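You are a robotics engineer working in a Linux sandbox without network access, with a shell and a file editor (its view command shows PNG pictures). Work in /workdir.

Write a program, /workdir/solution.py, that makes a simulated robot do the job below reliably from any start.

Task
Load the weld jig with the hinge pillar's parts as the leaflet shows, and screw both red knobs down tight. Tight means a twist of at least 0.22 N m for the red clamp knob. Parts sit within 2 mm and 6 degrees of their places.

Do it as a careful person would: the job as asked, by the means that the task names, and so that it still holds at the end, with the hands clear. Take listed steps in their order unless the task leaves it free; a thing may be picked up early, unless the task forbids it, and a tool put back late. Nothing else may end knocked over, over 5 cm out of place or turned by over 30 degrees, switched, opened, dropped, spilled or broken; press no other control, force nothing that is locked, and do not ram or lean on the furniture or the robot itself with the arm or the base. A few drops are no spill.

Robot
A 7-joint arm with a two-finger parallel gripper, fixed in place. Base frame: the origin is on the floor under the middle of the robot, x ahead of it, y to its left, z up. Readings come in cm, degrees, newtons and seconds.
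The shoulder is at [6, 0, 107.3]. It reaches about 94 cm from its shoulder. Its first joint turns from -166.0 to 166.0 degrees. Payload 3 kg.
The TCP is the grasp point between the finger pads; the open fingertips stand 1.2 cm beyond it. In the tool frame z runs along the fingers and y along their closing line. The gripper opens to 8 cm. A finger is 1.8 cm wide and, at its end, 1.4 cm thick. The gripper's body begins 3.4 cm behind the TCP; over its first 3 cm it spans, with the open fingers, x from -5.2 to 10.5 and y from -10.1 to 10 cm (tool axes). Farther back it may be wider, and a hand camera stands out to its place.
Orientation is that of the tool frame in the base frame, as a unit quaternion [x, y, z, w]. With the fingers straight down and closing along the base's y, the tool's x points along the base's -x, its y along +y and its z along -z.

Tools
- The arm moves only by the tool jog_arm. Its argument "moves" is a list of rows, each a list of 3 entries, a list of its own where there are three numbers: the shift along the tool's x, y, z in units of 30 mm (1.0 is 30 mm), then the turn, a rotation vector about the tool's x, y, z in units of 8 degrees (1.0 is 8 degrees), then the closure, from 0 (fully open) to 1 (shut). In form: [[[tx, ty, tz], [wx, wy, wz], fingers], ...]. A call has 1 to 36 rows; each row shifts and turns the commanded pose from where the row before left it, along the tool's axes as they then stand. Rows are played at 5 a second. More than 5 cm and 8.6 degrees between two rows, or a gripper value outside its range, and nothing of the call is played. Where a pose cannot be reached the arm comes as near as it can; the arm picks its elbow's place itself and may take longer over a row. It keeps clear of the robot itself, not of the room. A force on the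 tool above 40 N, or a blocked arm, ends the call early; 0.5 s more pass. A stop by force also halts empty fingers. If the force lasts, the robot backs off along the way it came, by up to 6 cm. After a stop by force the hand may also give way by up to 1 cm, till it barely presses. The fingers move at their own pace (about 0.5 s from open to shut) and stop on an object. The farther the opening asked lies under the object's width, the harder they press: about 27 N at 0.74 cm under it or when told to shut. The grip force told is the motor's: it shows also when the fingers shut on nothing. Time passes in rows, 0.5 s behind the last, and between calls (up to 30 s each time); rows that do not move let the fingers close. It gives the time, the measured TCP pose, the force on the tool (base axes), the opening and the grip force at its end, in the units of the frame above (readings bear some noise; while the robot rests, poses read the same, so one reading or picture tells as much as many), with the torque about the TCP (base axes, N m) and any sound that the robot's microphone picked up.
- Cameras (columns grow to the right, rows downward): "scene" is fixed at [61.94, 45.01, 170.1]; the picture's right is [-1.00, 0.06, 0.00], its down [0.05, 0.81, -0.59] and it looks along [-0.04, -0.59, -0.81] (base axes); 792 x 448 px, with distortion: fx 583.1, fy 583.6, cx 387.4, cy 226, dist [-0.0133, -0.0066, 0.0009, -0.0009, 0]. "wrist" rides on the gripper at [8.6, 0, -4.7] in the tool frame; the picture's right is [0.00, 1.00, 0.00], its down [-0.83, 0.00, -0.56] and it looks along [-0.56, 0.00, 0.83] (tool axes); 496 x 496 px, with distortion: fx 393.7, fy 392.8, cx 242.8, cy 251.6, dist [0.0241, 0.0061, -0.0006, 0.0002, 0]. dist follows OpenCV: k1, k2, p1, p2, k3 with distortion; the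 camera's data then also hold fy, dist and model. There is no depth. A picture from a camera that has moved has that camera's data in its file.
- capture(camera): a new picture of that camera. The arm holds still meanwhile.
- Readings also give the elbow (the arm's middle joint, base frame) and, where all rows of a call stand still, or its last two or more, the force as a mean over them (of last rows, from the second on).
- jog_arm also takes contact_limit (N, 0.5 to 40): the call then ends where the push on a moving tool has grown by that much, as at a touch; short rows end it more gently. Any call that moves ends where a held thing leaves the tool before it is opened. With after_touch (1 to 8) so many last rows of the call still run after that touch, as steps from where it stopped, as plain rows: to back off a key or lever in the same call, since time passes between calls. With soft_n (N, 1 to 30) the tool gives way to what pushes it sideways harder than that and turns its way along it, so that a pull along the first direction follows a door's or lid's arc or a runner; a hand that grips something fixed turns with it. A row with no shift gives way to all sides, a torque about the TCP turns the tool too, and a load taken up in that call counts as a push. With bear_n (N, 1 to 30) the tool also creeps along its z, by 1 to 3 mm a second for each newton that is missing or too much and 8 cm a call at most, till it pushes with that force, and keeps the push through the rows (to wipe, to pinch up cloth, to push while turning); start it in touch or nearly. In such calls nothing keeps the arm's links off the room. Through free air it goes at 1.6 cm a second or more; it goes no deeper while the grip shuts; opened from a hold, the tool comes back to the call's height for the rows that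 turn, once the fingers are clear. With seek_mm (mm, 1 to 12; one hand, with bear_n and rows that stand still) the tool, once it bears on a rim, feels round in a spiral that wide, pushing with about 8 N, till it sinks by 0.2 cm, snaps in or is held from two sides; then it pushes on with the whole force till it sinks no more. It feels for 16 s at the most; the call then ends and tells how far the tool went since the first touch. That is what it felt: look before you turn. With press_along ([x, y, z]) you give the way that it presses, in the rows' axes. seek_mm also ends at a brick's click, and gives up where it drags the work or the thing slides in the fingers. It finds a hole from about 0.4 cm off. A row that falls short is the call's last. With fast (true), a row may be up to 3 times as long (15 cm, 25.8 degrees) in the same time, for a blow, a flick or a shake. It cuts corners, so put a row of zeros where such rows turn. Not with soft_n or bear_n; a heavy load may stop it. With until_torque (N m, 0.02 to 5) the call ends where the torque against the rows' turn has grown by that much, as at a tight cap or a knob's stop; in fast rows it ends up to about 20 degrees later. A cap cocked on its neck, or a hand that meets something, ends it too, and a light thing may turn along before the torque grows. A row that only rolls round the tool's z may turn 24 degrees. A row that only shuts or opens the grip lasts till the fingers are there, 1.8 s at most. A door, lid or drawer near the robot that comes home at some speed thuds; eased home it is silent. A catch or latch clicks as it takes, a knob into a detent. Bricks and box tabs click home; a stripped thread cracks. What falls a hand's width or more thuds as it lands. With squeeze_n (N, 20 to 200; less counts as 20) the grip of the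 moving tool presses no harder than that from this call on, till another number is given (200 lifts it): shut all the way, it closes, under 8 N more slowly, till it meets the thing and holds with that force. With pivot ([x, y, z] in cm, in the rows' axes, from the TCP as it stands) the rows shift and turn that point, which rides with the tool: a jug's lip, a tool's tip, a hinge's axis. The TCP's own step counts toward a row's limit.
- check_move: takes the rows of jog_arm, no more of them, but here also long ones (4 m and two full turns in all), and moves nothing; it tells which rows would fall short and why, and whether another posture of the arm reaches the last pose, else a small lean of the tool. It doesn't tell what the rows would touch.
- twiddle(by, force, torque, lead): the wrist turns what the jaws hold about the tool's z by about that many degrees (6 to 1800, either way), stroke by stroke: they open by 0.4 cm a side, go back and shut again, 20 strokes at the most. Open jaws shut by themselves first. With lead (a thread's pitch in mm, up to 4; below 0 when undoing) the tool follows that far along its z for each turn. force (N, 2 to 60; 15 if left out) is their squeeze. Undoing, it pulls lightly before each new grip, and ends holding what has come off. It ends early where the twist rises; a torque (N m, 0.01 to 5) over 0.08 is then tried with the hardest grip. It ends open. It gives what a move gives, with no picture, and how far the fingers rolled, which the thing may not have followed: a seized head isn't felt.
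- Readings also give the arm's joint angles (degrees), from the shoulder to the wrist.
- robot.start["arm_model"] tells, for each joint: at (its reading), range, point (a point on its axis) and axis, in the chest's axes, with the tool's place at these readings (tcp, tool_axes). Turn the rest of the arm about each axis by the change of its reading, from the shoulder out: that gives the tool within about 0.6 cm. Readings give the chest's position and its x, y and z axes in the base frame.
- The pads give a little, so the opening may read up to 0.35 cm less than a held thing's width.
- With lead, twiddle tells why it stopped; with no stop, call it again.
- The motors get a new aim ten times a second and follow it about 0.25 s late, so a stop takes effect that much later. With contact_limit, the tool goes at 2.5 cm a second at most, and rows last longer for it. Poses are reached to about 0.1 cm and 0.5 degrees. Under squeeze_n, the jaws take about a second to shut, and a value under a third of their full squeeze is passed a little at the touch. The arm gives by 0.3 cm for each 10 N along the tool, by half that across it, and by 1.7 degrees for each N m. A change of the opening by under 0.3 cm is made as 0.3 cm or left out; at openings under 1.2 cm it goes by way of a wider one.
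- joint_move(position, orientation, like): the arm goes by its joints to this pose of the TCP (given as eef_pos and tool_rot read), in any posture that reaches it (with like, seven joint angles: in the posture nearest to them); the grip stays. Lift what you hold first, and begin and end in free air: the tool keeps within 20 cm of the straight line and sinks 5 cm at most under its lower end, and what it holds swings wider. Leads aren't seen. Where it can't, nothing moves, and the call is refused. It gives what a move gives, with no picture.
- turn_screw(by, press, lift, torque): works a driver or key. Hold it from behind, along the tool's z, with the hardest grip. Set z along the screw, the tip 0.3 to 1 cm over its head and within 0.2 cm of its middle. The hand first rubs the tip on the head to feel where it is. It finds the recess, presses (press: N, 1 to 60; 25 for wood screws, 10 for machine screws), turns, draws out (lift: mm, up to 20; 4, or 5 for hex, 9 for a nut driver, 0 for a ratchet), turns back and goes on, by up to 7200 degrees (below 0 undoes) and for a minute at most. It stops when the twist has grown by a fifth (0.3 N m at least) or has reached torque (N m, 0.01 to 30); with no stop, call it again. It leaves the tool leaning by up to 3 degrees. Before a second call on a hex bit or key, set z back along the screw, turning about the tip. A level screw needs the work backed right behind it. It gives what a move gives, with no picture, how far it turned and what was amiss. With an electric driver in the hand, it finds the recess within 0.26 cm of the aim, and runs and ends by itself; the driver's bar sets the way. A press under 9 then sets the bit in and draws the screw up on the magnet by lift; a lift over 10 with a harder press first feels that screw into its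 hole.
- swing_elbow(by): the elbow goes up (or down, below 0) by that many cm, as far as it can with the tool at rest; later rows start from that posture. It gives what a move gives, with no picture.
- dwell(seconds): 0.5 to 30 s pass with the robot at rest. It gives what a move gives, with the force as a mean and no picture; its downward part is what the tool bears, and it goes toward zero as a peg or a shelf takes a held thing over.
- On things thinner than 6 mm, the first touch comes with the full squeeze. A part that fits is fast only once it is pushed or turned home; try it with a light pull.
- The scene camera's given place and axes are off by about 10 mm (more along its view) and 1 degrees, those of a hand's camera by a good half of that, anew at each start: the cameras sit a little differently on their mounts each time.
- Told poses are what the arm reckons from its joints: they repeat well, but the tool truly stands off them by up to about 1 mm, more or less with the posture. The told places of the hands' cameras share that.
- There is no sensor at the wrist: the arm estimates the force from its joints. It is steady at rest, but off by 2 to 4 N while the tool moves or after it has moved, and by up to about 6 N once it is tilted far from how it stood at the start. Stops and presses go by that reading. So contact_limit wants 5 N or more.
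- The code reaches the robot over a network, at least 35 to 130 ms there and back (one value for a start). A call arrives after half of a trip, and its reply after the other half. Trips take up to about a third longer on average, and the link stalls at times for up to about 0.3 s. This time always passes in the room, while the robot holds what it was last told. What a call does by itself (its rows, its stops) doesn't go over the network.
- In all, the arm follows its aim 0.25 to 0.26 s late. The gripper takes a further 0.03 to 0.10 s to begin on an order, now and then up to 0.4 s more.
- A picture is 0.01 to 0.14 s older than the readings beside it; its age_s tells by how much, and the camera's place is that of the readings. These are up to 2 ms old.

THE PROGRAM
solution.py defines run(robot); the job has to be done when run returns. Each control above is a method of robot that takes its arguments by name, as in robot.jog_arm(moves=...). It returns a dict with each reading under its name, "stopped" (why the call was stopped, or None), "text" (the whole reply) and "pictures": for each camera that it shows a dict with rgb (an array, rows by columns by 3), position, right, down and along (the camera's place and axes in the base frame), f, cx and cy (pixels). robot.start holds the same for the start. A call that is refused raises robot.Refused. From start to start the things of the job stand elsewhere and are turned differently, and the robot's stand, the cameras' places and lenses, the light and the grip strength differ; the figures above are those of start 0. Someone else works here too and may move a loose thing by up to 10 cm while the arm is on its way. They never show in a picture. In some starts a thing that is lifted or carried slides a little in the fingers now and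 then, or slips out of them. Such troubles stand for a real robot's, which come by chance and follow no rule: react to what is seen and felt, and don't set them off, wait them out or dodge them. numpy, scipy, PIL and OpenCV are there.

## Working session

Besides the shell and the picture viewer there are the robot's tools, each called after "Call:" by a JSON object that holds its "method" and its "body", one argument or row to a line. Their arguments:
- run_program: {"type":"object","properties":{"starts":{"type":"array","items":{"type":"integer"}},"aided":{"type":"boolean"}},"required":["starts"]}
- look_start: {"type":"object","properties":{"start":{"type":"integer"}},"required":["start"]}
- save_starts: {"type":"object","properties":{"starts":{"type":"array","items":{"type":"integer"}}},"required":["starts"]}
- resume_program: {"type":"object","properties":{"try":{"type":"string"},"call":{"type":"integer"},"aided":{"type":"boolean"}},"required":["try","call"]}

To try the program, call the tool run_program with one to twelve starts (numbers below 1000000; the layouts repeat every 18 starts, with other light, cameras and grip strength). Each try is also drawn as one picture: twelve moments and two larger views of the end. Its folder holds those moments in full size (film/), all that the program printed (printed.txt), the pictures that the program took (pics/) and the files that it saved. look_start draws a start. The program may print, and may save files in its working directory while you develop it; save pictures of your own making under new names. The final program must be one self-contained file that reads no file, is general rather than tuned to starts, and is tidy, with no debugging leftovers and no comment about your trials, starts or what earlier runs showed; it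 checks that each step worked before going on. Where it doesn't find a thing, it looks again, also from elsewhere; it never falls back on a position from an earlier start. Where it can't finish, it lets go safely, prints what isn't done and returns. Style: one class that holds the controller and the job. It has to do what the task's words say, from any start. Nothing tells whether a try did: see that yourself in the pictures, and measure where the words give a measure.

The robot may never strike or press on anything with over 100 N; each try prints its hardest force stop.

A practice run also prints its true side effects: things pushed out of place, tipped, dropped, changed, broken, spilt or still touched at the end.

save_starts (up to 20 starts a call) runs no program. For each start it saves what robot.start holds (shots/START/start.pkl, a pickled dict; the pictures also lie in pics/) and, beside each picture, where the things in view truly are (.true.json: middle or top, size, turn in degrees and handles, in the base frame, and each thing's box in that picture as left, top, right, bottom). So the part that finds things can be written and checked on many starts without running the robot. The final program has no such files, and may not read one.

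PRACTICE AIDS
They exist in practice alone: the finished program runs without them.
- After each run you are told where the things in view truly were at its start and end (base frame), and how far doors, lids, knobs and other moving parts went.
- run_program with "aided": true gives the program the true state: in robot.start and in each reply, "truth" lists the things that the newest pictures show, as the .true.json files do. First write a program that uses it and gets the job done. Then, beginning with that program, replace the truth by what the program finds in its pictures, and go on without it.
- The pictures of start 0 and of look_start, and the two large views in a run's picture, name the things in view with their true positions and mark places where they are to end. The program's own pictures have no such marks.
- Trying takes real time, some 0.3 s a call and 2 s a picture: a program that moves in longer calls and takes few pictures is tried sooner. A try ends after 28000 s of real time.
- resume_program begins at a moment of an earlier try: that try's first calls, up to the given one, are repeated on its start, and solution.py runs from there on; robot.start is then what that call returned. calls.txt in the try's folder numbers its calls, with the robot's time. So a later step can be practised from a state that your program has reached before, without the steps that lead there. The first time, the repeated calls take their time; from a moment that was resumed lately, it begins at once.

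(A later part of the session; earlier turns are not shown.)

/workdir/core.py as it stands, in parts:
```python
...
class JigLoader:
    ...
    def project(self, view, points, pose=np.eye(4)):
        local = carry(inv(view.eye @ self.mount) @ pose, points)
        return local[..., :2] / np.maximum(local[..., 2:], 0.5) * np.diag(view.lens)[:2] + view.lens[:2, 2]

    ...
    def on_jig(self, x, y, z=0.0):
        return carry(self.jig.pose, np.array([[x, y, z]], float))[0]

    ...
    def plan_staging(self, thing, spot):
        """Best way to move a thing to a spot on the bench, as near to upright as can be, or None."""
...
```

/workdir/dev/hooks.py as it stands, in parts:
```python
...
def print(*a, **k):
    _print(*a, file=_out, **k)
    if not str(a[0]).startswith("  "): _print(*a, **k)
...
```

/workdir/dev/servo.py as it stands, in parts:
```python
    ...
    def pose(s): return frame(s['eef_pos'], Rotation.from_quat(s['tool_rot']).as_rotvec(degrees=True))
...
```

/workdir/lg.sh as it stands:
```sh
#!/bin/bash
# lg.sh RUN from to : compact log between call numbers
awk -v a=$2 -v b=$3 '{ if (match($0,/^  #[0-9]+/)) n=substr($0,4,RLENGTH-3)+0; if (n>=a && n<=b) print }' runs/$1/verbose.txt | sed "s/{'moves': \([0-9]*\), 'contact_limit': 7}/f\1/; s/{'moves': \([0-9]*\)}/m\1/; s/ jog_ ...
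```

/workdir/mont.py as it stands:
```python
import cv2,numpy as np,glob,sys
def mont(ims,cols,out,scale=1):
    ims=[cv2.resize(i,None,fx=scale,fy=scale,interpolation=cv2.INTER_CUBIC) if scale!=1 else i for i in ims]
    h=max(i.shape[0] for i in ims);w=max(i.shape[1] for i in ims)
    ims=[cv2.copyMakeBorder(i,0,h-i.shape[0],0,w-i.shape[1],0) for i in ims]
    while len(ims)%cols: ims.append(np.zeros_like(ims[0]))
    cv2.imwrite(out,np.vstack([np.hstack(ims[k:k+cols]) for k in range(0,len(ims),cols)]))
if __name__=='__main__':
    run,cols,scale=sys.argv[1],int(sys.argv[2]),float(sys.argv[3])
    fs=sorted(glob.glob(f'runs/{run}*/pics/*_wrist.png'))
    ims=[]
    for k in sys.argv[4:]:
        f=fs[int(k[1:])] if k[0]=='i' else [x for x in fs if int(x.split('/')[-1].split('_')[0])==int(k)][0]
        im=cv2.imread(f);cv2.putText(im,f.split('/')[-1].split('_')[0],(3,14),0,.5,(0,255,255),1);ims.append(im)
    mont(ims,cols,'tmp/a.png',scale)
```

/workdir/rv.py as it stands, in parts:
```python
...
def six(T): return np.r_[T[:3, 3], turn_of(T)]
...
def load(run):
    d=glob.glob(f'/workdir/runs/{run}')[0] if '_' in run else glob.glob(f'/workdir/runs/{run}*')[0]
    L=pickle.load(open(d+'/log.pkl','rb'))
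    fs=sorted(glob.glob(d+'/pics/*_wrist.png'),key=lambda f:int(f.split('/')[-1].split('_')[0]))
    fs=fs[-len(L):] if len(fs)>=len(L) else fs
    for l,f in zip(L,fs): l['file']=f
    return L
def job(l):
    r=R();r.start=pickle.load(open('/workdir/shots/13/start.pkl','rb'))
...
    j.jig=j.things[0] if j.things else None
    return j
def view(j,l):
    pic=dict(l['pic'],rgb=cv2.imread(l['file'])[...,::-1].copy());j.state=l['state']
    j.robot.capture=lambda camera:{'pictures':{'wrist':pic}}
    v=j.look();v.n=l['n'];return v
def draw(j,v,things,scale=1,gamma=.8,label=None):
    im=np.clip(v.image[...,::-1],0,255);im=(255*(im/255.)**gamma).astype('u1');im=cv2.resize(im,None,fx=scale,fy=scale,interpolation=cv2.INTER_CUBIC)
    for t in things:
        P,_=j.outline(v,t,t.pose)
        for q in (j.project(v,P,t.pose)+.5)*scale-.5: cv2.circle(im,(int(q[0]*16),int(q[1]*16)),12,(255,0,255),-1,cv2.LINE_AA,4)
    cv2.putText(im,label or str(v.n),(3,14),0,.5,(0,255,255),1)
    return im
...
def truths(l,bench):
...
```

```bash
cd /workdir && cat rv.py; for r in 017_start11 017_start1 017_start6 015_start7; do echo $r; grep -o "^  #[0-9]* jog_arm.* q\[[^]]*\]" runs/$r/verbose.txt | sed 's/jog_arm.* p\[/p[/; s/F.* q/q/' | awk 'NR%28==0' | cut -c1-90; done
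```

```text
"""offline replay helpers"""
import pickle,cv2,numpy as np,glob,sys,json,importlib
import core
from core import *
from mont import mont
np.set_printoptions(precision=3, suppress=True, linewidth=200)
def six(T): return np.r_[T[:3, 3], turn_of(T)]
class R: pass
def load(run):
    d=glob.glob(f'/workdir/runs/{run}')[0] if '_' in run else glob.glob(f'/workdir/runs/{run}*')[0]
    L=pickle.load(open(d+'/log.pkl','rb'))
    fs=sorted(glob.glob(d+'/pics/*_wrist.png'),key=lambda f:int(f.split('/')[-1].split('_')[0]))
    fs=fs[-len(L):] if len(fs)>=len(L) else fs
    for l,f in zip(L,fs): l['file']=f
    return L
def job(l):
    r=R();r.start=pickle.load(open('/workdir/shots/13/start.pkl','rb'))
    j=JigLoader(r);j.camera=l['camera'];j.mount=l['mount'].copy();j.bench=l['bench'];j.state=l['state'];j.bias=l.get('bias',j.bias);j.tint=l.get('tint');j.aim=j.tool
    j.things=[SimpleNamespace(kind=t['kind'],pose=t['pose'].copy(),seat=t['seat'] or None,held=t['held'],share=.8,examined=False,staged=False) for t in l['things']]
    j.jig=j.things[0] if j.things else None
    return j
def view(j,l):
    pic=dict(l['pic'],rgb=cv2.imread(l['file'])[...,::-1].copy());j.state=l['state']
    j.robot.capture=lambda camera:{'pictures':{'wrist':pic}}
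    v=j.look();v.n=l['n'];return v
def draw(j,v,things,scale=1,gamma=.8,label=None):
    im=np.clip(v.image[...,::-1],0,255);im=(255*(im/255.)**gamma).astype('u1');im=cv2.resize(im,None,fx=scale,fy=scale,interpolation=cv2.INTER_CUBIC)
    for t in things:
        P,_=j.outline(v,t,t.pose)
        for q in (j.project(v,P,t.pose)+.5)*scale-.5: cv2.circle(im,(int(q[0]*16),int(q[1]*16)),12,(255,0,255),-1,cv2.LINE_AA,4)
    cv2.putText(im,label or str(v.n),(3,14),0,.5,(0,255,255),1)
    return im
NAMES={'long pillar channel':'channel','black hinge plate':'hinge plate','brown bulkhead':'bulkhead','crush tube':'tube','yellow clamp bridge':'bridge','round weld nut':'nut','short closing plate':'closing plate','black saddle bracket':'saddle','red clamp knob':'knob'}
def truths(l,bench):
    t=l['truth'] or []
    if isinstance(t,dict): t=t.get('things') or sum([x if isinstance(x,list) else x.get('things',[]) for x in t.values()],[])
    out=[]
    for x in t:
        if x['name'] in NAMES:
            k=NAMES[x['name']];p=frame(x['centre'],x['yaw']*UP)@frame(-MODELS[k].middle*[1,1,0]);p[2,3]=x['foot_top_z'][0]-74+bench
            out.append(SimpleNamespace(kind=k,pose=p,seat=None,raw=x))
    return out
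if __name__=='__main__':
    # rv.py RUN cols scale [call numbers]  (overlay of the believed things)
    L=load(sys.argv[1]);ns=[int(a) for a in sys.argv[4:]];ims=[]
    for i,l in enumerate(L):
        if ns and l['n'] not in ns: continue
        j=job(l);v=view(j,l);ims.append(draw(j,v,j.things,float(sys.argv[3]),label=f"{l['n']} {l['tag'][0]}"))
    mont(ims,int(sys.argv[2]),'/workdir/tmp/a.png')
017_start11
  #46 p[40.77, 43.48, 82.31] q[62, 25, -10, 126, 8, 29, -88]
  #84 p[15.76, 56.74, 76.88] q[96, 44, -16, 100, 10, 60, -15]
  #119 p[32.66, 54.62, 82.21] q[86, 40, -26, 101, 25, 59, 2]
  #159 p[14.0, 55.46, 103.55] q[105, 18, -22, 99, -5, 85, -28]
  #204 p[48.24, 33.76, 89.23] q[87, 28, -49, 118, 17, 56, -40]
  #253 p[8.04, 77.97, 78.59] q[98, 68, -18, 56, 19, 59, -8]
  #291 p[41.79, 55.66, 75.6] q[83, 52, -28, 97, 35, 40, -8]
  #337 p[40.94, 43.17, 89.3] q[164, -79, -92, 110, -72, 94, 41]
  #365 p[40.79, 43.46, 89.48] q[164, -81, -90, 112, -79, 96, 22]
  #399 p[42.11, 41.62, 88.15] q[164, -81, -91, 110, -77, 99, 22]
  #427 p[44.05, 41.1, 87.03] q[164, -87, -90, 107, -82, 103, -2]
  #460 p[46.06, 46.48, 86.64] q[164, -88, -91, 107, -88, 88, 40]
  #489 p[63.55, 20.04, 76.39] q[137, -82, -107, 106, -87, 71, 47]
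  #523 p[37.17, 41.29, 93.81] q[164, -69, -89, 115, -66, 98, -5]
  #557 p[27.7, 39.87, 94.99] q[154, -60, -86, 131, -51, 78, 68]
  #593 p[57.15, 14.67, 103.58] q[134, -59, -87, 101, -55, 111, 9]
  #628 p[37.55, 36.7, 97.98] q[164, -59, -90, 112, -55, 108, 15]
  #662 p[37.47, 36.68, 98.72] q[164, -54, -92, 112, -51, 105, 13]
  #693 p[31.14, 44.57, 104.51] q[164, -34, -90, 114, -34, 85, 24]
  #723 p[34.25, 43.09, 102.59] q[164, -34, -93, 115, -41, 84, -6]
  #752 p[44.59, 41.22, 104.44] q[164, -51, -90, 103, -57, 98, -13]
  #790 p[66.91, 37.52, 76.82] q[57, 60, -34, 81, 39, 50, -102]
  #829 p[56.9, 47.87, 84.75] q[60, 44, -21, 90, 19, 50, -175]
  #865 p[55.36, 35.37, 90.42] q[81, 45, -57, 100, 44, 74, 3]
  #903 p[73.51, 32.0, 75.95] q[35, 62, -14, 70, 16, 50, -6]
017_start1
  #46 p[44.18, 32.8, 82.27] q[17, 21, 22, 136, -18, 26, -82]
  #84 p[64.49, 3.59, 83.07] q[12, 33, -9, 108, 4, 53, -6]
  #122 p[73.2, -0.82, 79.07] q[-10, 42, 9, 103, 14, 29, -79]
  #159 p[58.51, -3.52, 79.57] q[3, 26, -6, 131, 6, 24, -8]
  #196 p[37.74, 41.28, 78.97] q[38, 28, 14, 127, -14, 34, 2]
  #233 p[36.09, 39.3, 81.78] q[41, 20, 11, 134, 1, 32, 35]
  #271 p[48.41, 21.66, 81.56] q[25, 17, 2, 142, 5, 20, -5]
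  #306 p[0.48, 66.41, 84.08] q[76, 48, 24, 83, -16, 67, 19]
  #346 p[15.08, 49.73, 79.16] q[58, 26, 19, 134, -20, 24, 4]
  #385 p[47.95, 32.14, 82.44] q[36, 26, 2, 119, -3, 50, -5]
  #424 p[15.13, 50.28, 80.2] q[63, 28, 17, 123, -15, 46, 1]
  #464 p[47.7, 31.84, 79.88] q[36, 29, 2, 120, -3, 46, -5]
  #501 p[26.71, 38.08, 84.35] q[48, 10, 13, 145, -5, 33, -2]
  #542 p[48.11, 32.34, 80.55] q[35, 26, 2, 126, -3, 34, -5]
  #580 p[47.31, 31.78, 83.08] q[35, 26, 3, 120, -4, 52, -4]
  #617 p[13.84, 51.33, 84.06] q[59, 25, 23, 122, -16, 51, 3]
  #654 p[47.74, 32.05, 81.47] q[32, 27, 6, 120, -6, 48, -2]
  #706 p[17.98, 79.67, 103.47] q[68, 52, 34, 56, -51, 74, -100]
  #750 p[40.09, 36.85, 86.73] q[22, 14, 24, 137, -11, 31, -50]
  #786 p[44.83, 32.19, 92.84] q[0, 7, 40, 136, -7, 40, -88]
  #837 p[17.56, 58.97, 103.34] q[56, 29, 34, 87, -23, 93, -16]
  #871 p[44.23, 32.85, 84.82] q[7, 18, 32, 136, -20, 30, -80]
017_start6
  #45 p[54.55, 16.91, 86.29] q[-42, 29, 58, 132, -41, 39, -43]
  #84 p[62.74, -3.68, 79.08] q[-47, 44, 39, 114, -8, 43, -24]
  #120 p[41.48, -38.12, 76.02] q[-73, 33, 23, 135, 7, 7, -69]
  #157 p[38.46, 22.58, 83.7] q[-5, 8, 38, 152, -9, 30, 12]
  #195 p[46.22, 27.34, 83.71] q[2, 17, 29, 140, -18, 24, 38]
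  #239 p[46.5, 27.43, 77.63] q[6, 28, 23, 137, -30, 19, 45]
  #279 p[47.27, 27.48, 86.14] q[-6, 21, 38, 129, -8, 48, 34]
  #319 p[46.97, 27.4, 83.87] q[-6, 21, 37, 134, -14, 36, 37]
  #363 p[46.26, 27.28, 80.89] q[-3, 24, 32, 138, -30, 24, 36]
  #409 p[69.22, 52.12, 103.63] q[12, 55, 54, 64, -62, 64, -125]
  #454 p[56.93, 19.9, 85.45] q[-24, 35, 46, 116, -24, 56, 36]
  #494 p[49.7, 48.57, 81.98] q[8, 46, 42, 106, -46, 37, 16]
  #533 p[66.22, -11.65, 80.69] q[-22, 51, 17, 81, -17, 81, 0]
  #571 p[54.51, 22.71, 87.33] q[-11, 23, 37, 125, -25, 46, -16]
  #608 p[45.65, -11.48, 75.75] q[-35, 23, 15, 147, -4, 16, 42]
  #646 p[68.14, 18.5, 80.75] q[-20, 48, 40, 102, -42, 46, -70]
  #685 p[54.72, -16.69, 76.43] q[-76, 45, 45, 132, -26, 18, -74]
  #721 p[54.46, 22.67, 85.14] q[-13, 24, 36, 130, -26, 34, 43]
  #760 p[45.91, 4.53, 103.55] q[-42, -16, 51, 133, 0, 78, -31]
  #806 p[54.51, 11.2, 84.68] q[-34, 21, 44, 136, -27, 31, 77]
  #855 p[54.22, 28.48, 90.46] q[35, 21, -3, 114, -7, 58, -24]
015_start7
  #46 p[37.16, 46.99, 79.13] q[31, 33, 24, 122, -27, 30, -60]
  #83 p[28.89, 58.01, 80.47] q[52, 43, 18, 97, -8, 56, 27]
  #120 p[45.54, 40.47, 82.03] q[33, 29, 12, 118, -6, 41, 19]
  #157 p[27.88, 84.43, 75.77] q[62, 90, 39, 34, -53, 35, -164]
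  #196 p[-8.99, 69.94, 76.72] q[91, 64, 21, 64, -30, 70, -19]
  #233 p[39.02, 23.3, 85.27] q[35, 4, 0, 150, 1, 33, 4]
  #270 p[41.26, 42.91, 87.01] q[38, 20, 12, 126, -7, 36, -50]
  #308 p[37.14, 46.99, 81.02] q[41, 29, 15, 124, -14, 29, -69]
  #345 p[33.13, 51.11, 83.2] q[61, 27, 1, 121, -1, 33, 18]
  #383 p[55.8, 49.25, 78.84] q[43, 48, 2, 89, -2, 42, 1]
```

```bash
cd /workdir && cat > t_mem.py <<'E'
from rv import *
import time,tracemalloc,resource
L=load('017_start12');l=L[-1];j=job(l)
th=[t for t in j.things if t.kind=='nut' and t.pose[2,2]<.9][0]
tracemalloc.start();t=time.time()
p=j.plan_staging(th,j.on_jig(-30,0));print(p and p.cost,time.time()-t,tracemalloc.get_traced_memory()[1]/1e6,resource.getrusage(0).ru_maxrss/1e3)
E
python3 t_mem.py; free -m; python3 rv.py 017_start12 4 0.8 138 136 134 140
```

```text
               total        used        free      shared  buff/cache   available
Mem:            3984         226        3865          13          33        3758
Swap:              0           0           0bash: 22977 Killed                     python3 t_mem.py
```

View /workdir/tmp/a.png

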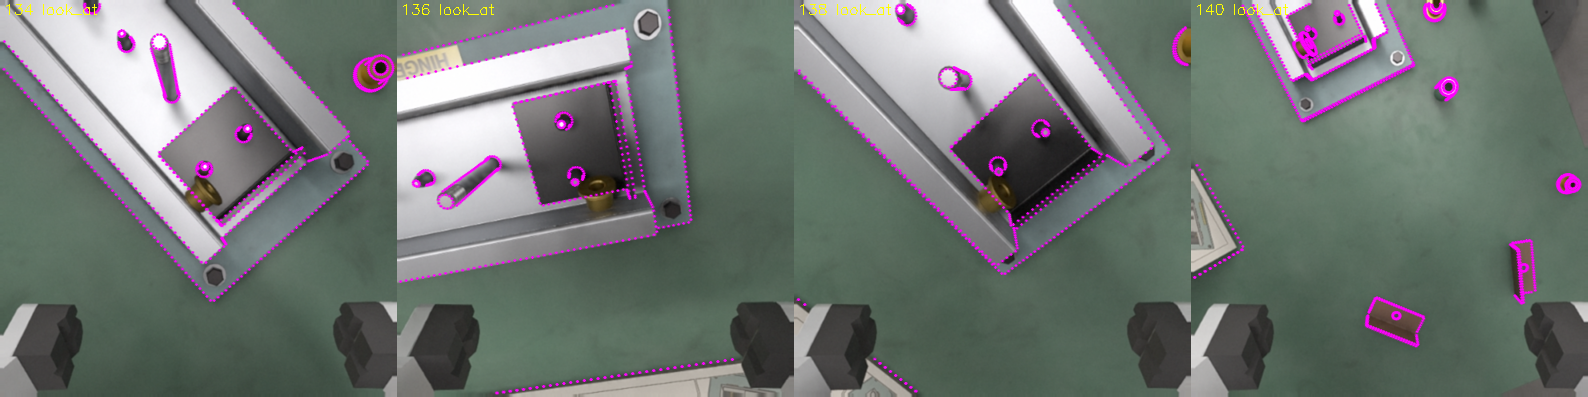

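```bash
cd /workdir && cat > t_see.py <<'E'
from rv import *
# t_see.py half scale RUN:call ... : the three pictures of a recognise call, cropped round the true part, plain | overlaid
h=int(sys.argv[1]);sc=float(sys.argv[2]);ims=[]
for arg in sys.argv[3:]:
    run,_,n=arg.partition(':');L={l['n']:l for l in load(run)};l=L[int(n)];r=l['rec'];j=job(l)
    T=[t for k in r['ns'] for t in truths(L[k],l['bench']) if t.kind==r['kind']]
    c=np.array(min(T,key=lambda t:norm(np.array(t.raw['centre'])-r['centre'])).raw['centre']) if T else r['centre']
    for over in (0,1):
      for k in r['ns']:
        v=view(j,L[k]);im=draw(j,v,[SimpleNamespace(kind=r['kind'],pose=r['pose'])] if over and r['pose'] is not None else [],sc,.6)
        q=np.clip(j.project(v,c[None])[0],h,496-h);a=((q-h)*sc).astype(int);w=int(2*h*sc)
        im=im[a[1]:a[1]+w,a[0]:a[0]+w].copy();cv2.putText(im,f'{run[9:]} #{k}',(3,14),0,.5,(0,255,255),1);ims.append(im)
mont(ims,6,'tmp/a.png')
E
python3 t_see.py 65 2 017_start6:176 017_start11:150 017_start4:267 017_start4:282 017_start1:665 017_start1:361
```

```text
(no output)
```

View /workdir/tmp/a.png

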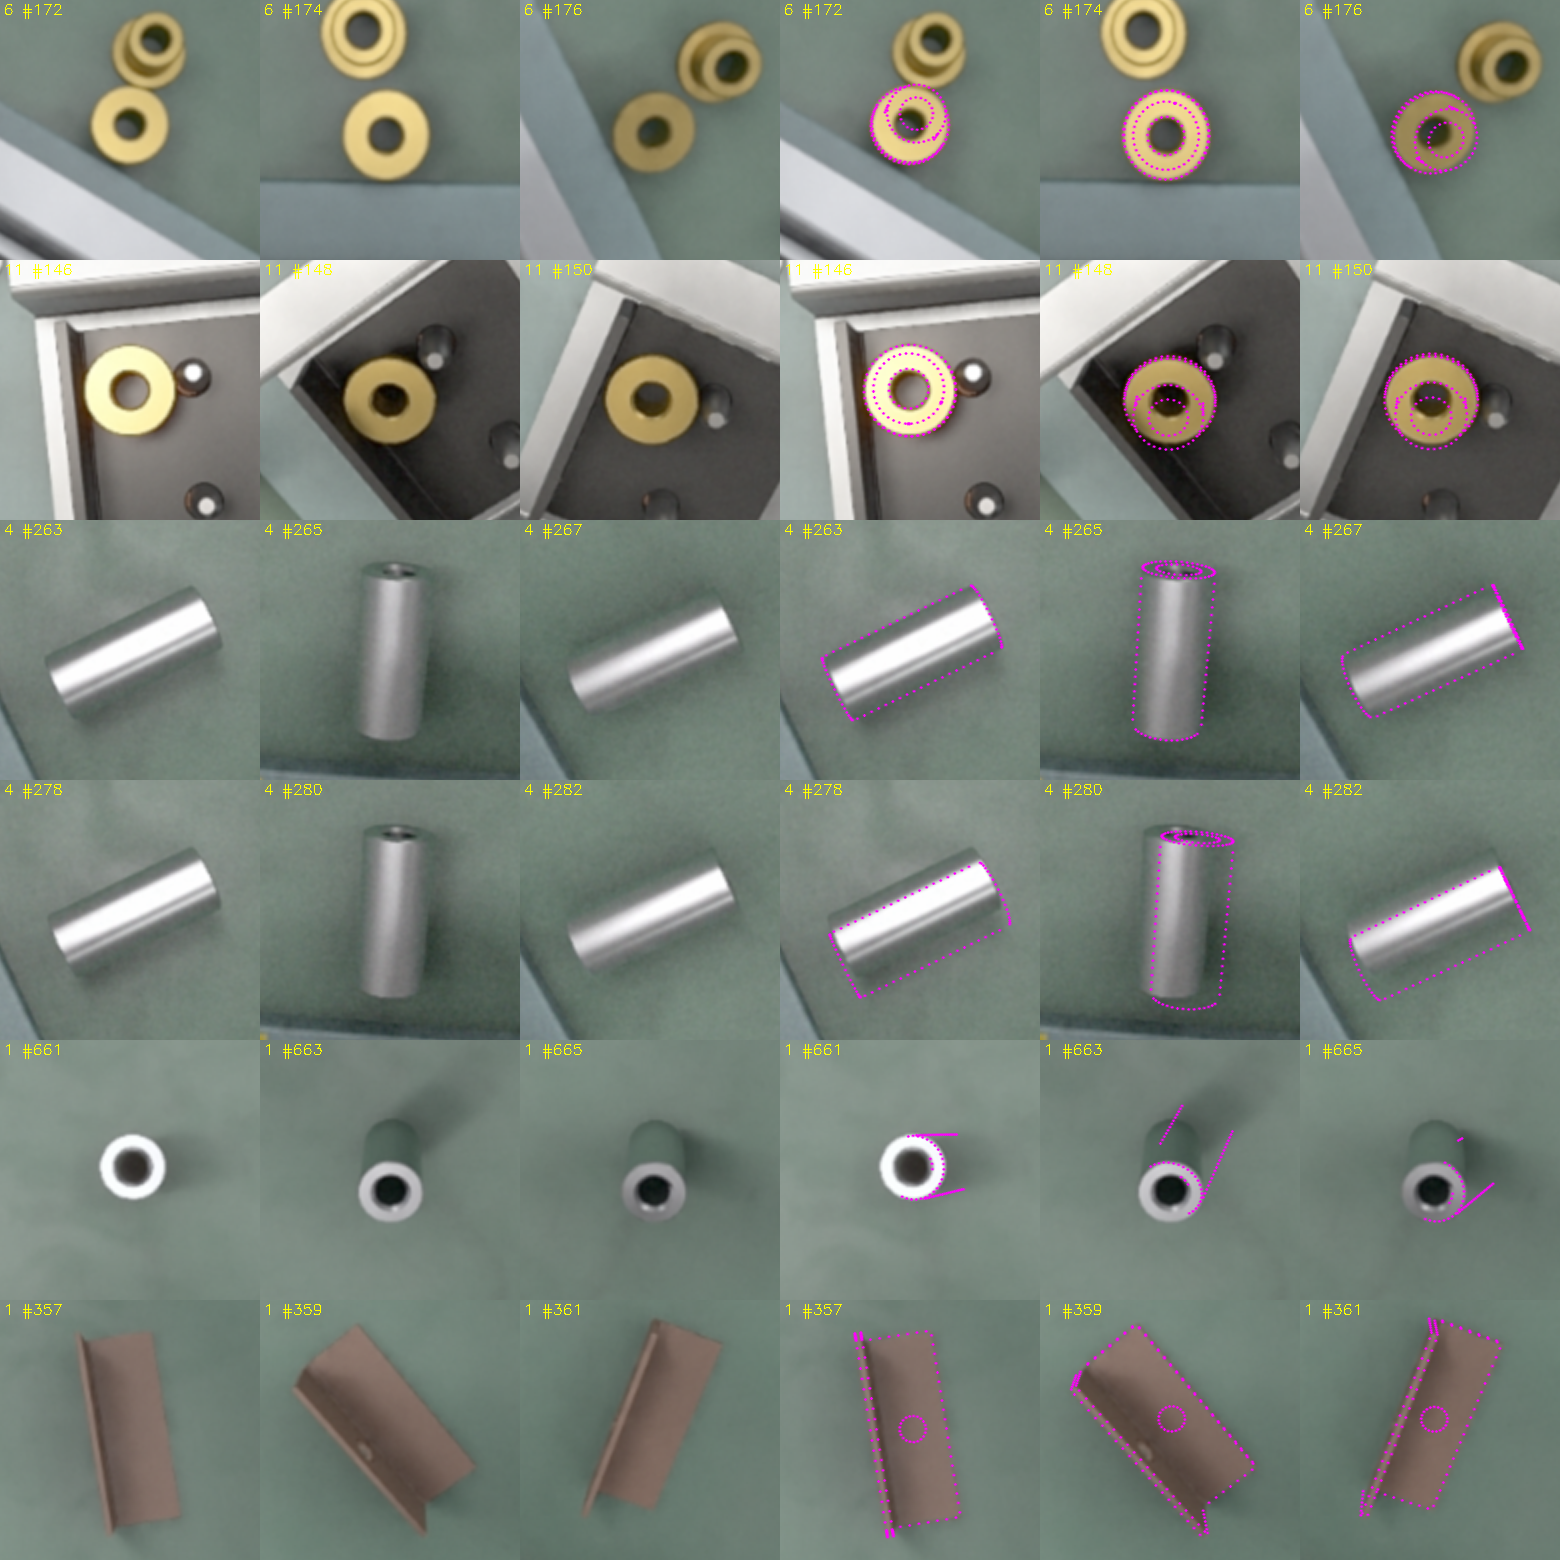

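```bash
cd /workdir && ./lg.sh 017_start1 855 872 230; ./lg.sh 017_start1 656 659 230; ./lg.sh 017_start1 731 771 200 | grep -E "plan|pick|rec|locate|tube"; python3 t_see.py 200 0.65 017_start1:792 017_start1:879 017_start4:533 017_start2:50 017_start2:321 017_start2:601
```

```text
 #855 m1 [17.35, 59.65, 82.48] F[-3.0, 2.6, -0.1] gap 5.4 0.0 
 #856 m5 [17.37, 59.65, 83.56] F[-1.2, 0.8, 0.0] gap 5.4 0.0 
 travel True #856 
 #857 look ['pick', 'g']
 closing plate 0.84 moved [ 0.03 0.07 0. 0. 0. -0.35] J [-38.03 0.08 0. -0. 0. -45.39] te [0.02 0.06 0.33] yaw 0.3 tilt 0
 #858 m3 [17.43, 59.74, 79.48] F[-1.0, 0.6, 1.7] gap 5.4 0.0 
 #859 f8 [17.37, 59.69, 76.26] F[0.9, 0.8, -0.1] gap 5.4 0.0 
 felt True [ 0.03 0. 0.05 0. 0. -0.02]
 #860 f4 [17.36, 59.66, 75.47] F[-0.4, 0.2, 0.7] gap 5.4 0.1 
 felt True [ 0.06 0.01 0.04 0. 0. -0.02]
 #861 m1 [17.37, 59.66, 75.49] F[0.1, 0.3, 0.7] gap 4.3 35.2 
 #862 {'moves': 6, 'contact_limit': 16} [17.34, 59.72, 78.58] F[-1.5, 1.6, -3.3] gap 4.3 34.8 
 felt True [-0.02 0.03 -0.09 0. 0. -0.01]
 #863 look ['measure_hold', 'check_hold']
 closing plate 0.66 moved [ 0.03 -0.01 -0.04 -0.02 -0.43 0.09] J [-38.06 0.08 3.14 0.14 0.39 -45.54] te [0.04 0.04 0.29] yaw 0.5 tilt 0
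 check_hold True #863 closing plate
 pick closing plate True #863
 #864 m34 [44.28, 32.79, 83.91] F[-0.2, -0.3, -1.9] gap 4.24 34.3 
 travel True #864 closing plate
 #865 look ['measure_hold', 'check_hold']
 closing plate 0.71 moved [ 0.07 0. 0.94 -0. -0.22 0.18] J [ 0.03 0.04 7.46 0.09 0.42 -0.15] te [ 0.11 -0.02 0.27] yaw 0.1 tilt 0
 check_hold True #865 closing plate
 has_room True #865 closing plate
 #866 m1 [44.24, 32.84, 84.89] F[-0.3, 0.4, -2.3] gap 4.24 33.4 
 #867 f2 [44.23, 32.81, 84.22] F[-1.7, -1.1, -1.9] gap 4.24 33.1 
 felt True [ 0.02 -0.01 0.06 -0.17 -0.03 -0.11]
 #868 f7 [44.24, 32.81, 82.99] F[-1.5, 0.3, -0.1] gap 4.24 33.9 
 felt True [ 0.02 -0.02 0.04 -0.17 -0.03 -0.11]
 STOP #869 ROW 4: the force on the tool passed its limit at 40 N (the readings are from after the stop); the commanded pose is now the measured one
 #869 {'moves': 4, 'contact_limit': 8} [44.22, 32.87, 81.91] F[0.5, 0.9, 0.7] gap 2.28 0.0 ROW 4: the force on the tool passed its limit at 40 N (the ['stops so far: 1, the hardest at 40 N']
 felt False [-0.03 -0.05 -0.23 -0.02 0.03 -0.11]
 lower False #869 closing plate
 check_hold False #869 closing plate
 insert False #869
 #870 m1 [44.26, 32.9, 81.81] F[0.4, 0.9, 1.1] gap 4.88 0.1 ['stops so far: 1, the hardest at 40 N']
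 #871 m5 [44.23, 32.85, 84.82] F[-1.1, -0.2, 0.7] gap 4.88 0.0 ['stops so far: 1, the hardest at 40 N']
 #872 m2 [44.22, 32.87, 88.8] F[-0.8, 2.1, 0.0] gap 4.88 0.1 ['stops so far: 1, the hardest at 40 N']
 forget closing plate #872 at [44.2 32.9 79.3]
 #656 look ['inspect', 'g']
 bulkhead 0.80 moved [ 0.05 0.04 -0.05 0.43 0.11 -0.15] J [ 1.6 0.06 2.3 0.23 0.38 -0.15] te [0.08 0.09 0.22] yaw 0.1 tilt 0
 inspect bulkhead True #656
 load bulkhead True #656
 plan tube r 35.9 NONE
 #657 m14 [17.13, 47.54, 103.54] F[-0.9, 1.0, 0.5] gap 1.27 0.1 
 travel True #657 
 #658 look ['look_at', 'free_spot']
 plan tube r 35.9 NONE
 forget tube #658 at [36.2 19.4 73.9]
 stage tube #658
 #659 m1 [17.15, 47.54, 103.53] F[-0.7, 1.2, 0.6] gap 8.0 0.0 
 recognise tube #731 -0.02 J [ 5.9 -2.6 2.3] tilt 88 side 0 te [-10.13 -7.29 -0.11] yaw 46.2 tilt 0
 plan tube r 63.3 cost 0.83 w 1.8 tcp [ 0. -0. 3.45] pick [185. 0. -0.] put [238. -0. -0.] tilt 0->0
 #734 look ['pick', 'g']
 tube 0.76 moved [-0.1 -0. -0. 0. 0. -0. ] J [ -7.72 12.99 0. -0. 0. -81.82] te [0.05 0.04 0.13] yaw -35.2 tilt 0
 tube 0.75 moved [-0.03 -0. 0.03 -0.21 0.46 0.01] J [ -7.64 13.01 2.97 -0.27 -0.34 -81.83] te [-0.02 0.07 0.15] yaw -35.2 tilt 0
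 check_hold True #740 tube
 pick tube True #740
 travel True #741 tube
 tube 0.69 moved [-0.05 0. 0.04 -0.07 0.33 0. ] J [ -5.88 0.05 9.87 -0.23 -0.42 -30.01] te [ 0.1 -0.02 0.16] yaw -35.0 tilt 0
 check_hold True #742 tube
 has_room True #742 tube
 tube 0.65 moved [-0.02 -0. -0.01 -0. -1.55 -0. ] J [ -5.81 0.05 2.39 0.35 1.39 -29.97] te [0.03 0.09 0.14] yaw -35.1 tilt 0
 lower True #747 tube
 tube 0.77 moved [-0. 0.08 0.01 1.52 0.22 0. ] J [ -5.86 0.06 2.36 0.58 1.44 -30. ] te [0.07 0.06 0.07] yaw -36.0 tilt 0
 inspect tube True #751
 plan tube r 35.9 cost 1.14 w 1.8 tcp [0. 0. 3.45] pick [177. -4. 6.] put [131. 2. 7.] tilt 0->0
 #754 look ['pick', 'g']
 tube 0.66 moved [-0.04 0.07 0. 0. 0. 0. ] J [ 3.79 -15.04 -0. -0. 0. -104.94] te [0.12 0.01 0.13] yaw -29.1 tilt 0
 tube 0.79 moved [-0.04 -0.01 0.01 0.08 0.42 0.01] J [ 3.8 -15.06 3.02 -0.36 -0.31 -105.15] te [0.01 0.01 0.11] yaw -28.9 tilt 0
 check_hold True #760 tube
 pick tube True #760
 travel True #761 tube
 tube 0.75 moved [-0.06 -0.03 0.03 0.23 0.46 0.04] J [ 5.79 0.01 9.87 -0.28 -0.26 -149.77] te [-0.04 0.07 0.16] yaw -29.3 tilt 0
 check_hold True #762 tube
 has_room True #762 tube
 tube 0.60 moved [-0.01 -0. -0.06 -0.02 -1.51 -0.01] J [ 5.86 0.02 2.55 2.11 0.57 -149.72] te [0.07 0.09 0.08] yaw -28.3 tilt 0
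 lower True #767 tube
 tube 0.76 moved [ 0.04 -0.01 -0.03 -0.22 -0.61 0. ] J [ 5.83 0.02 2.32 0.87 0.16 -150. ] te [0.05 0.08 0.1 ] yaw -28.0 tilt 0
 inspect tube True #771
 load tube True #771
 plan closing plate r 57.7 cost 1.32 w 4.16 tcp [0. 0. 1.6] pick [230. -0. 0.] put [274. -0. -0.] tilt 0->0
```

View /workdir/tmp/a.png

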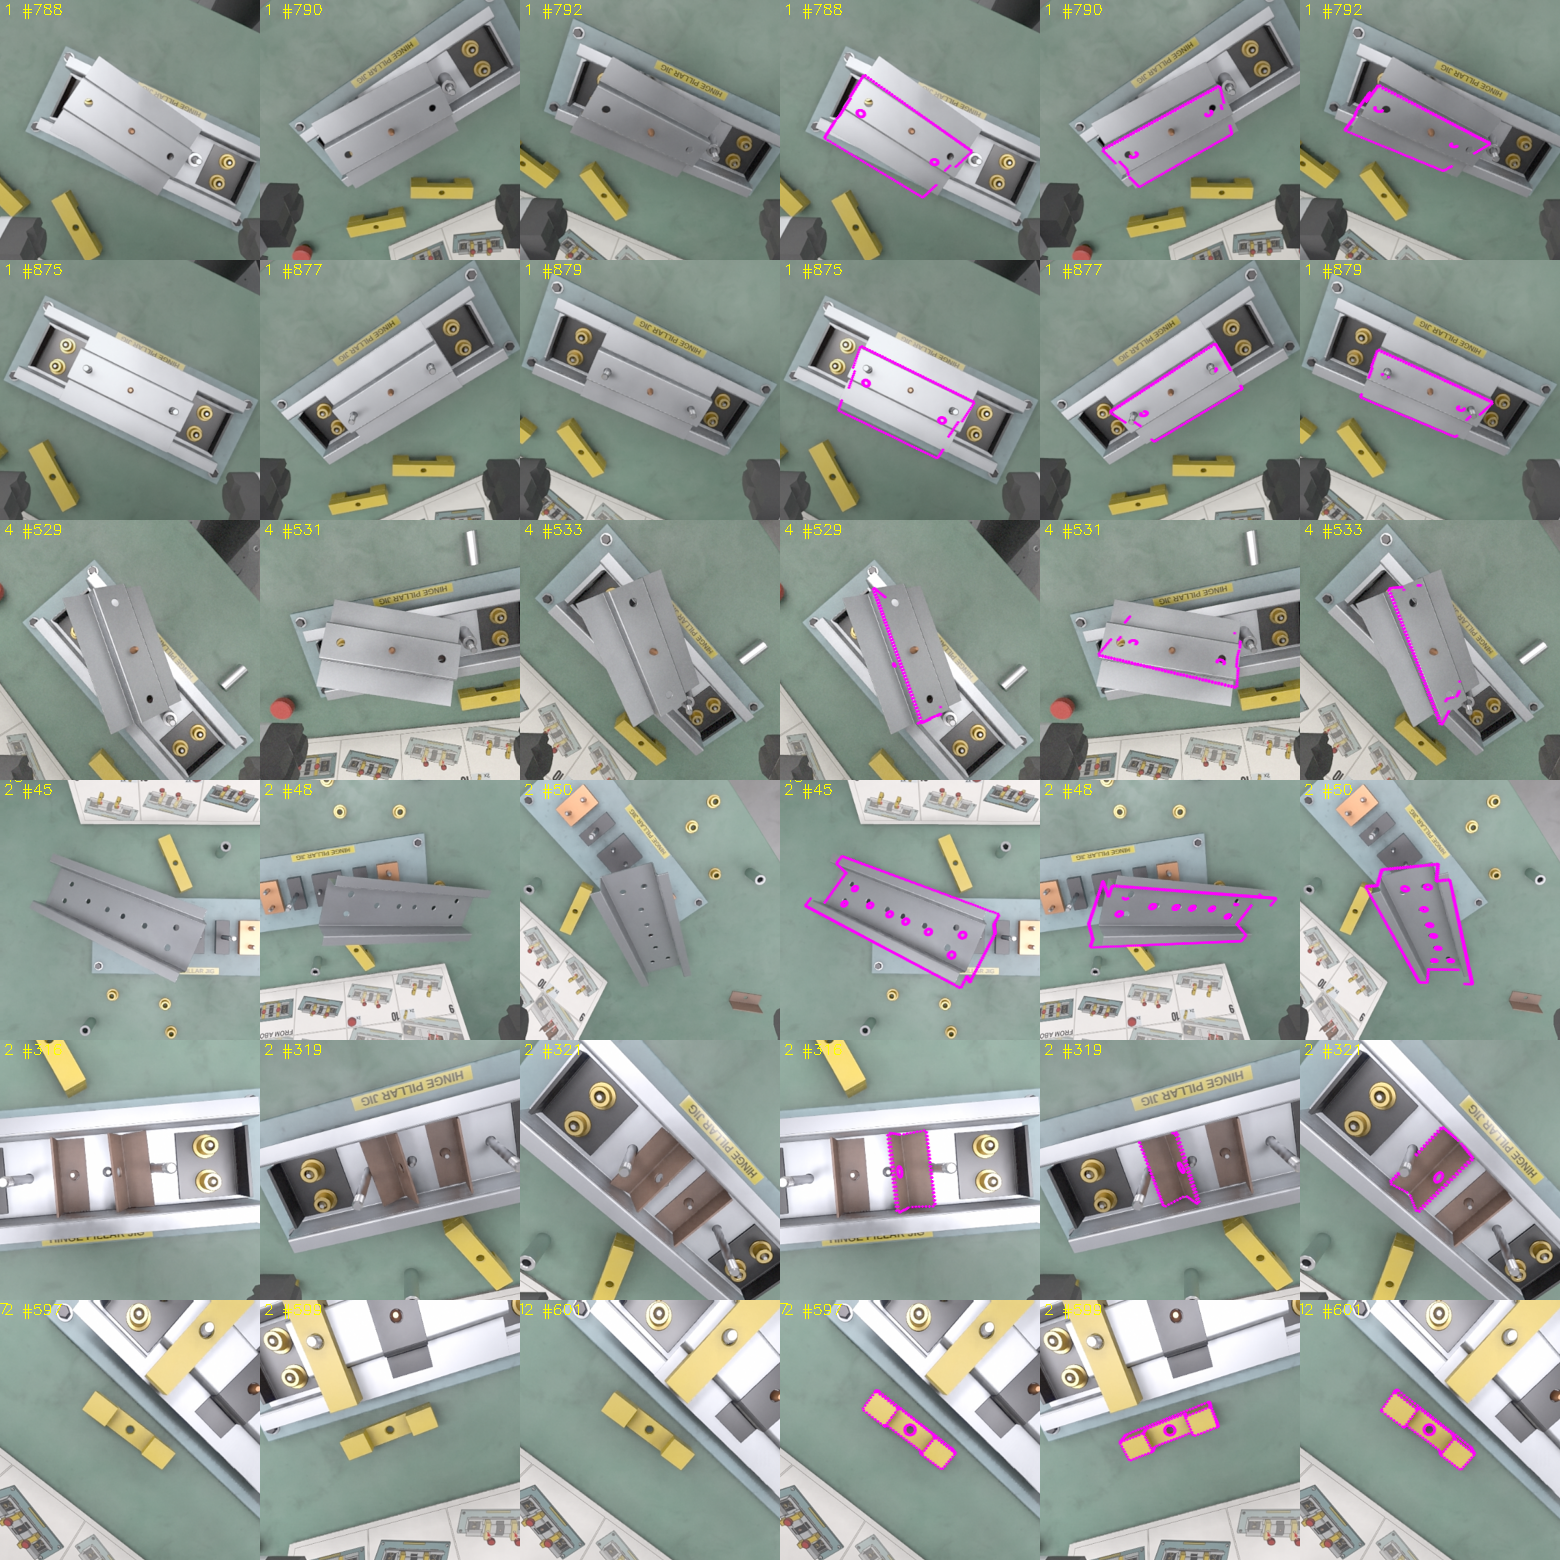

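```bash
cd /workdir && grep survey runs/017_start*/verbose.txt | grep -v look | cut -c1-420; cat > t1.py <<'E'
from rv import *
L={l['n']:l for l in load('017_start1')};l=L[658];j=job(l)
for t in j.things:
    if t.kind=='tube': print(six(inv(j.jig.pose)@t.pose))
for n,l in L.items():
    if n<40: print(n,l['tag'],[six(inv(l['things'][0]['pose'])@t['pose'])[:2].round(1) for t in l['things'] if t['kind']=='tube'])
E
python3 t1.py | tail -12
```

```text
runs/017_start1/verbose.txt:  survey [('channel', 0.93), ('closing plate', 0.92), ('hinge plate', 0.73), ('hinge plate', 0.76), ('saddle', 0.83), ('bridge', 0.76), ('bridge', 0.69), ('bulkhead', 0.73), ('bulkhead', 0.75), ('knob', 0.78), ('knob', 0.86), ('nut', 0.73), ('nut', 0.77), ('nut', 0.75), ('nut', 0.81), ('tube', 0.81), ('tube', 0.81), ('tube', 0.81)] [11.4s]
runs/017_start11/verbose.txt:  survey [('channel', 0.95), ('closing plate', 0.92), ('hinge plate', 0.83), ('hinge plate', 0.67), ('saddle', 0.77), ('bridge', 0.77), ('bridge', 0.78), ('bulkhead', 0.62), ('bulkhead', 0.69), ('knob', 0.89), ('knob', 0.87), ('nut', 0.77), ('nut', 0.71), ('nut', 0.79), ('nut', 0.76), ('tube', 0.81), ('tube', 0.84)] [10.1s]
runs/017_start12/verbose.txt:  survey [('channel', 0.92), ('closing plate', 0.88), ('hinge plate', 0.65), ('hinge plate', 0.73), ('saddle', 0.75), ('bridge', 0.66), ('bridge', 0.8), ('bulkhead', 0.7), ('bulkhead', 0.66), ('knob', 0.82), ('knob', 0.82), ('nut', 0.75), ('nut', 0.79), ('nut', 0.73), ('nut', 0.77), ('tube', 0.78), ('tube', 0.82)] [10.7s]
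runs/017_start2/verbose.txt:  survey [('channel', 0.95), ('closing plate', 0.94), ('hinge plate', 0.73), ('hinge plate', 0.77), ('saddle', 0.72), ('bridge', 0.81), ('bridge', 0.73), ('bulkhead', 0.84), ('bulkhead', 0.74), ('knob', 0.89), ('knob', 0.7), ('nut', 0.77), ('nut', 0.78), ('nut', 0.78), ('nut', 0.82), ('tube', 0.79), ('tube', 0.59)] [15.9s]
runs/017_start4/verbose.txt:  survey [('channel', 0.95), ('closing plate', 0.9), ('hinge plate', 0.75), ('hinge plate', 0.78), ('saddle', 0.82), ('bridge', 0.83), ('bridge', 0.77), ('bulkhead', 0.67), ('bulkhead', 0.64), ('knob', 0.86), ('knob', 0.81), ('nut', 0.75), ('nut', 0.75), ('nut', 0.73), ('nut', 0.73), ('tube', 0.81), ('tube', 0.82)] [8.9s]
runs/017_start6/verbose.txt:  survey [('channel', 0.92), ('closing plate', 0.87), ('hinge plate', 0.67), ('hinge plate', 0.64), ('saddle', 0.74), ('bridge', 0.69), ('bridge', 0.62), ('bulkhead', 0.73), ('bulkhead', 0.69), ('knob', 0.65), ('knob', 0.79), ('nut', 0.76), ('nut', 0.73), ('nut', 0.76), ('nut', 0.78), ('tube', 0.66), ('tube', 0.74)] [12.6s]
12 ['look_at', 'calibrate', 'g'] []
14 ['look_at', 'calibrate', 'g'] []
16 ['look_at', 'calibrate', 'g'] []
18 ['look_at', 'calibrate', 'g'] []
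20 ['look_at', 'survey', 'g'] []
22 ['look_at', 'survey', 'g'] []
24 ['look_at', 'survey', 'g'] []
26 ['look_at', 'survey', 'g'] []
28 ['look_at', 'survey', 'g'] []
31 ['pick', 'g', 'bring'] [array([-7.7, 13.1]), array([  3.9, -15. ]), array([  3.9, -15.1])]
37 ['measure_hold', 'check_hold', 'g'] [array([-7.7, 13.1]), array([  3.9, -15. ]), array([  3.9, -15.1])]
39 ['measure_hold', 'check_hold', 'g'] [array([-7.7, 13.1]), array([  3.9, -15. ]), array([  3.9, -15.1])]
```

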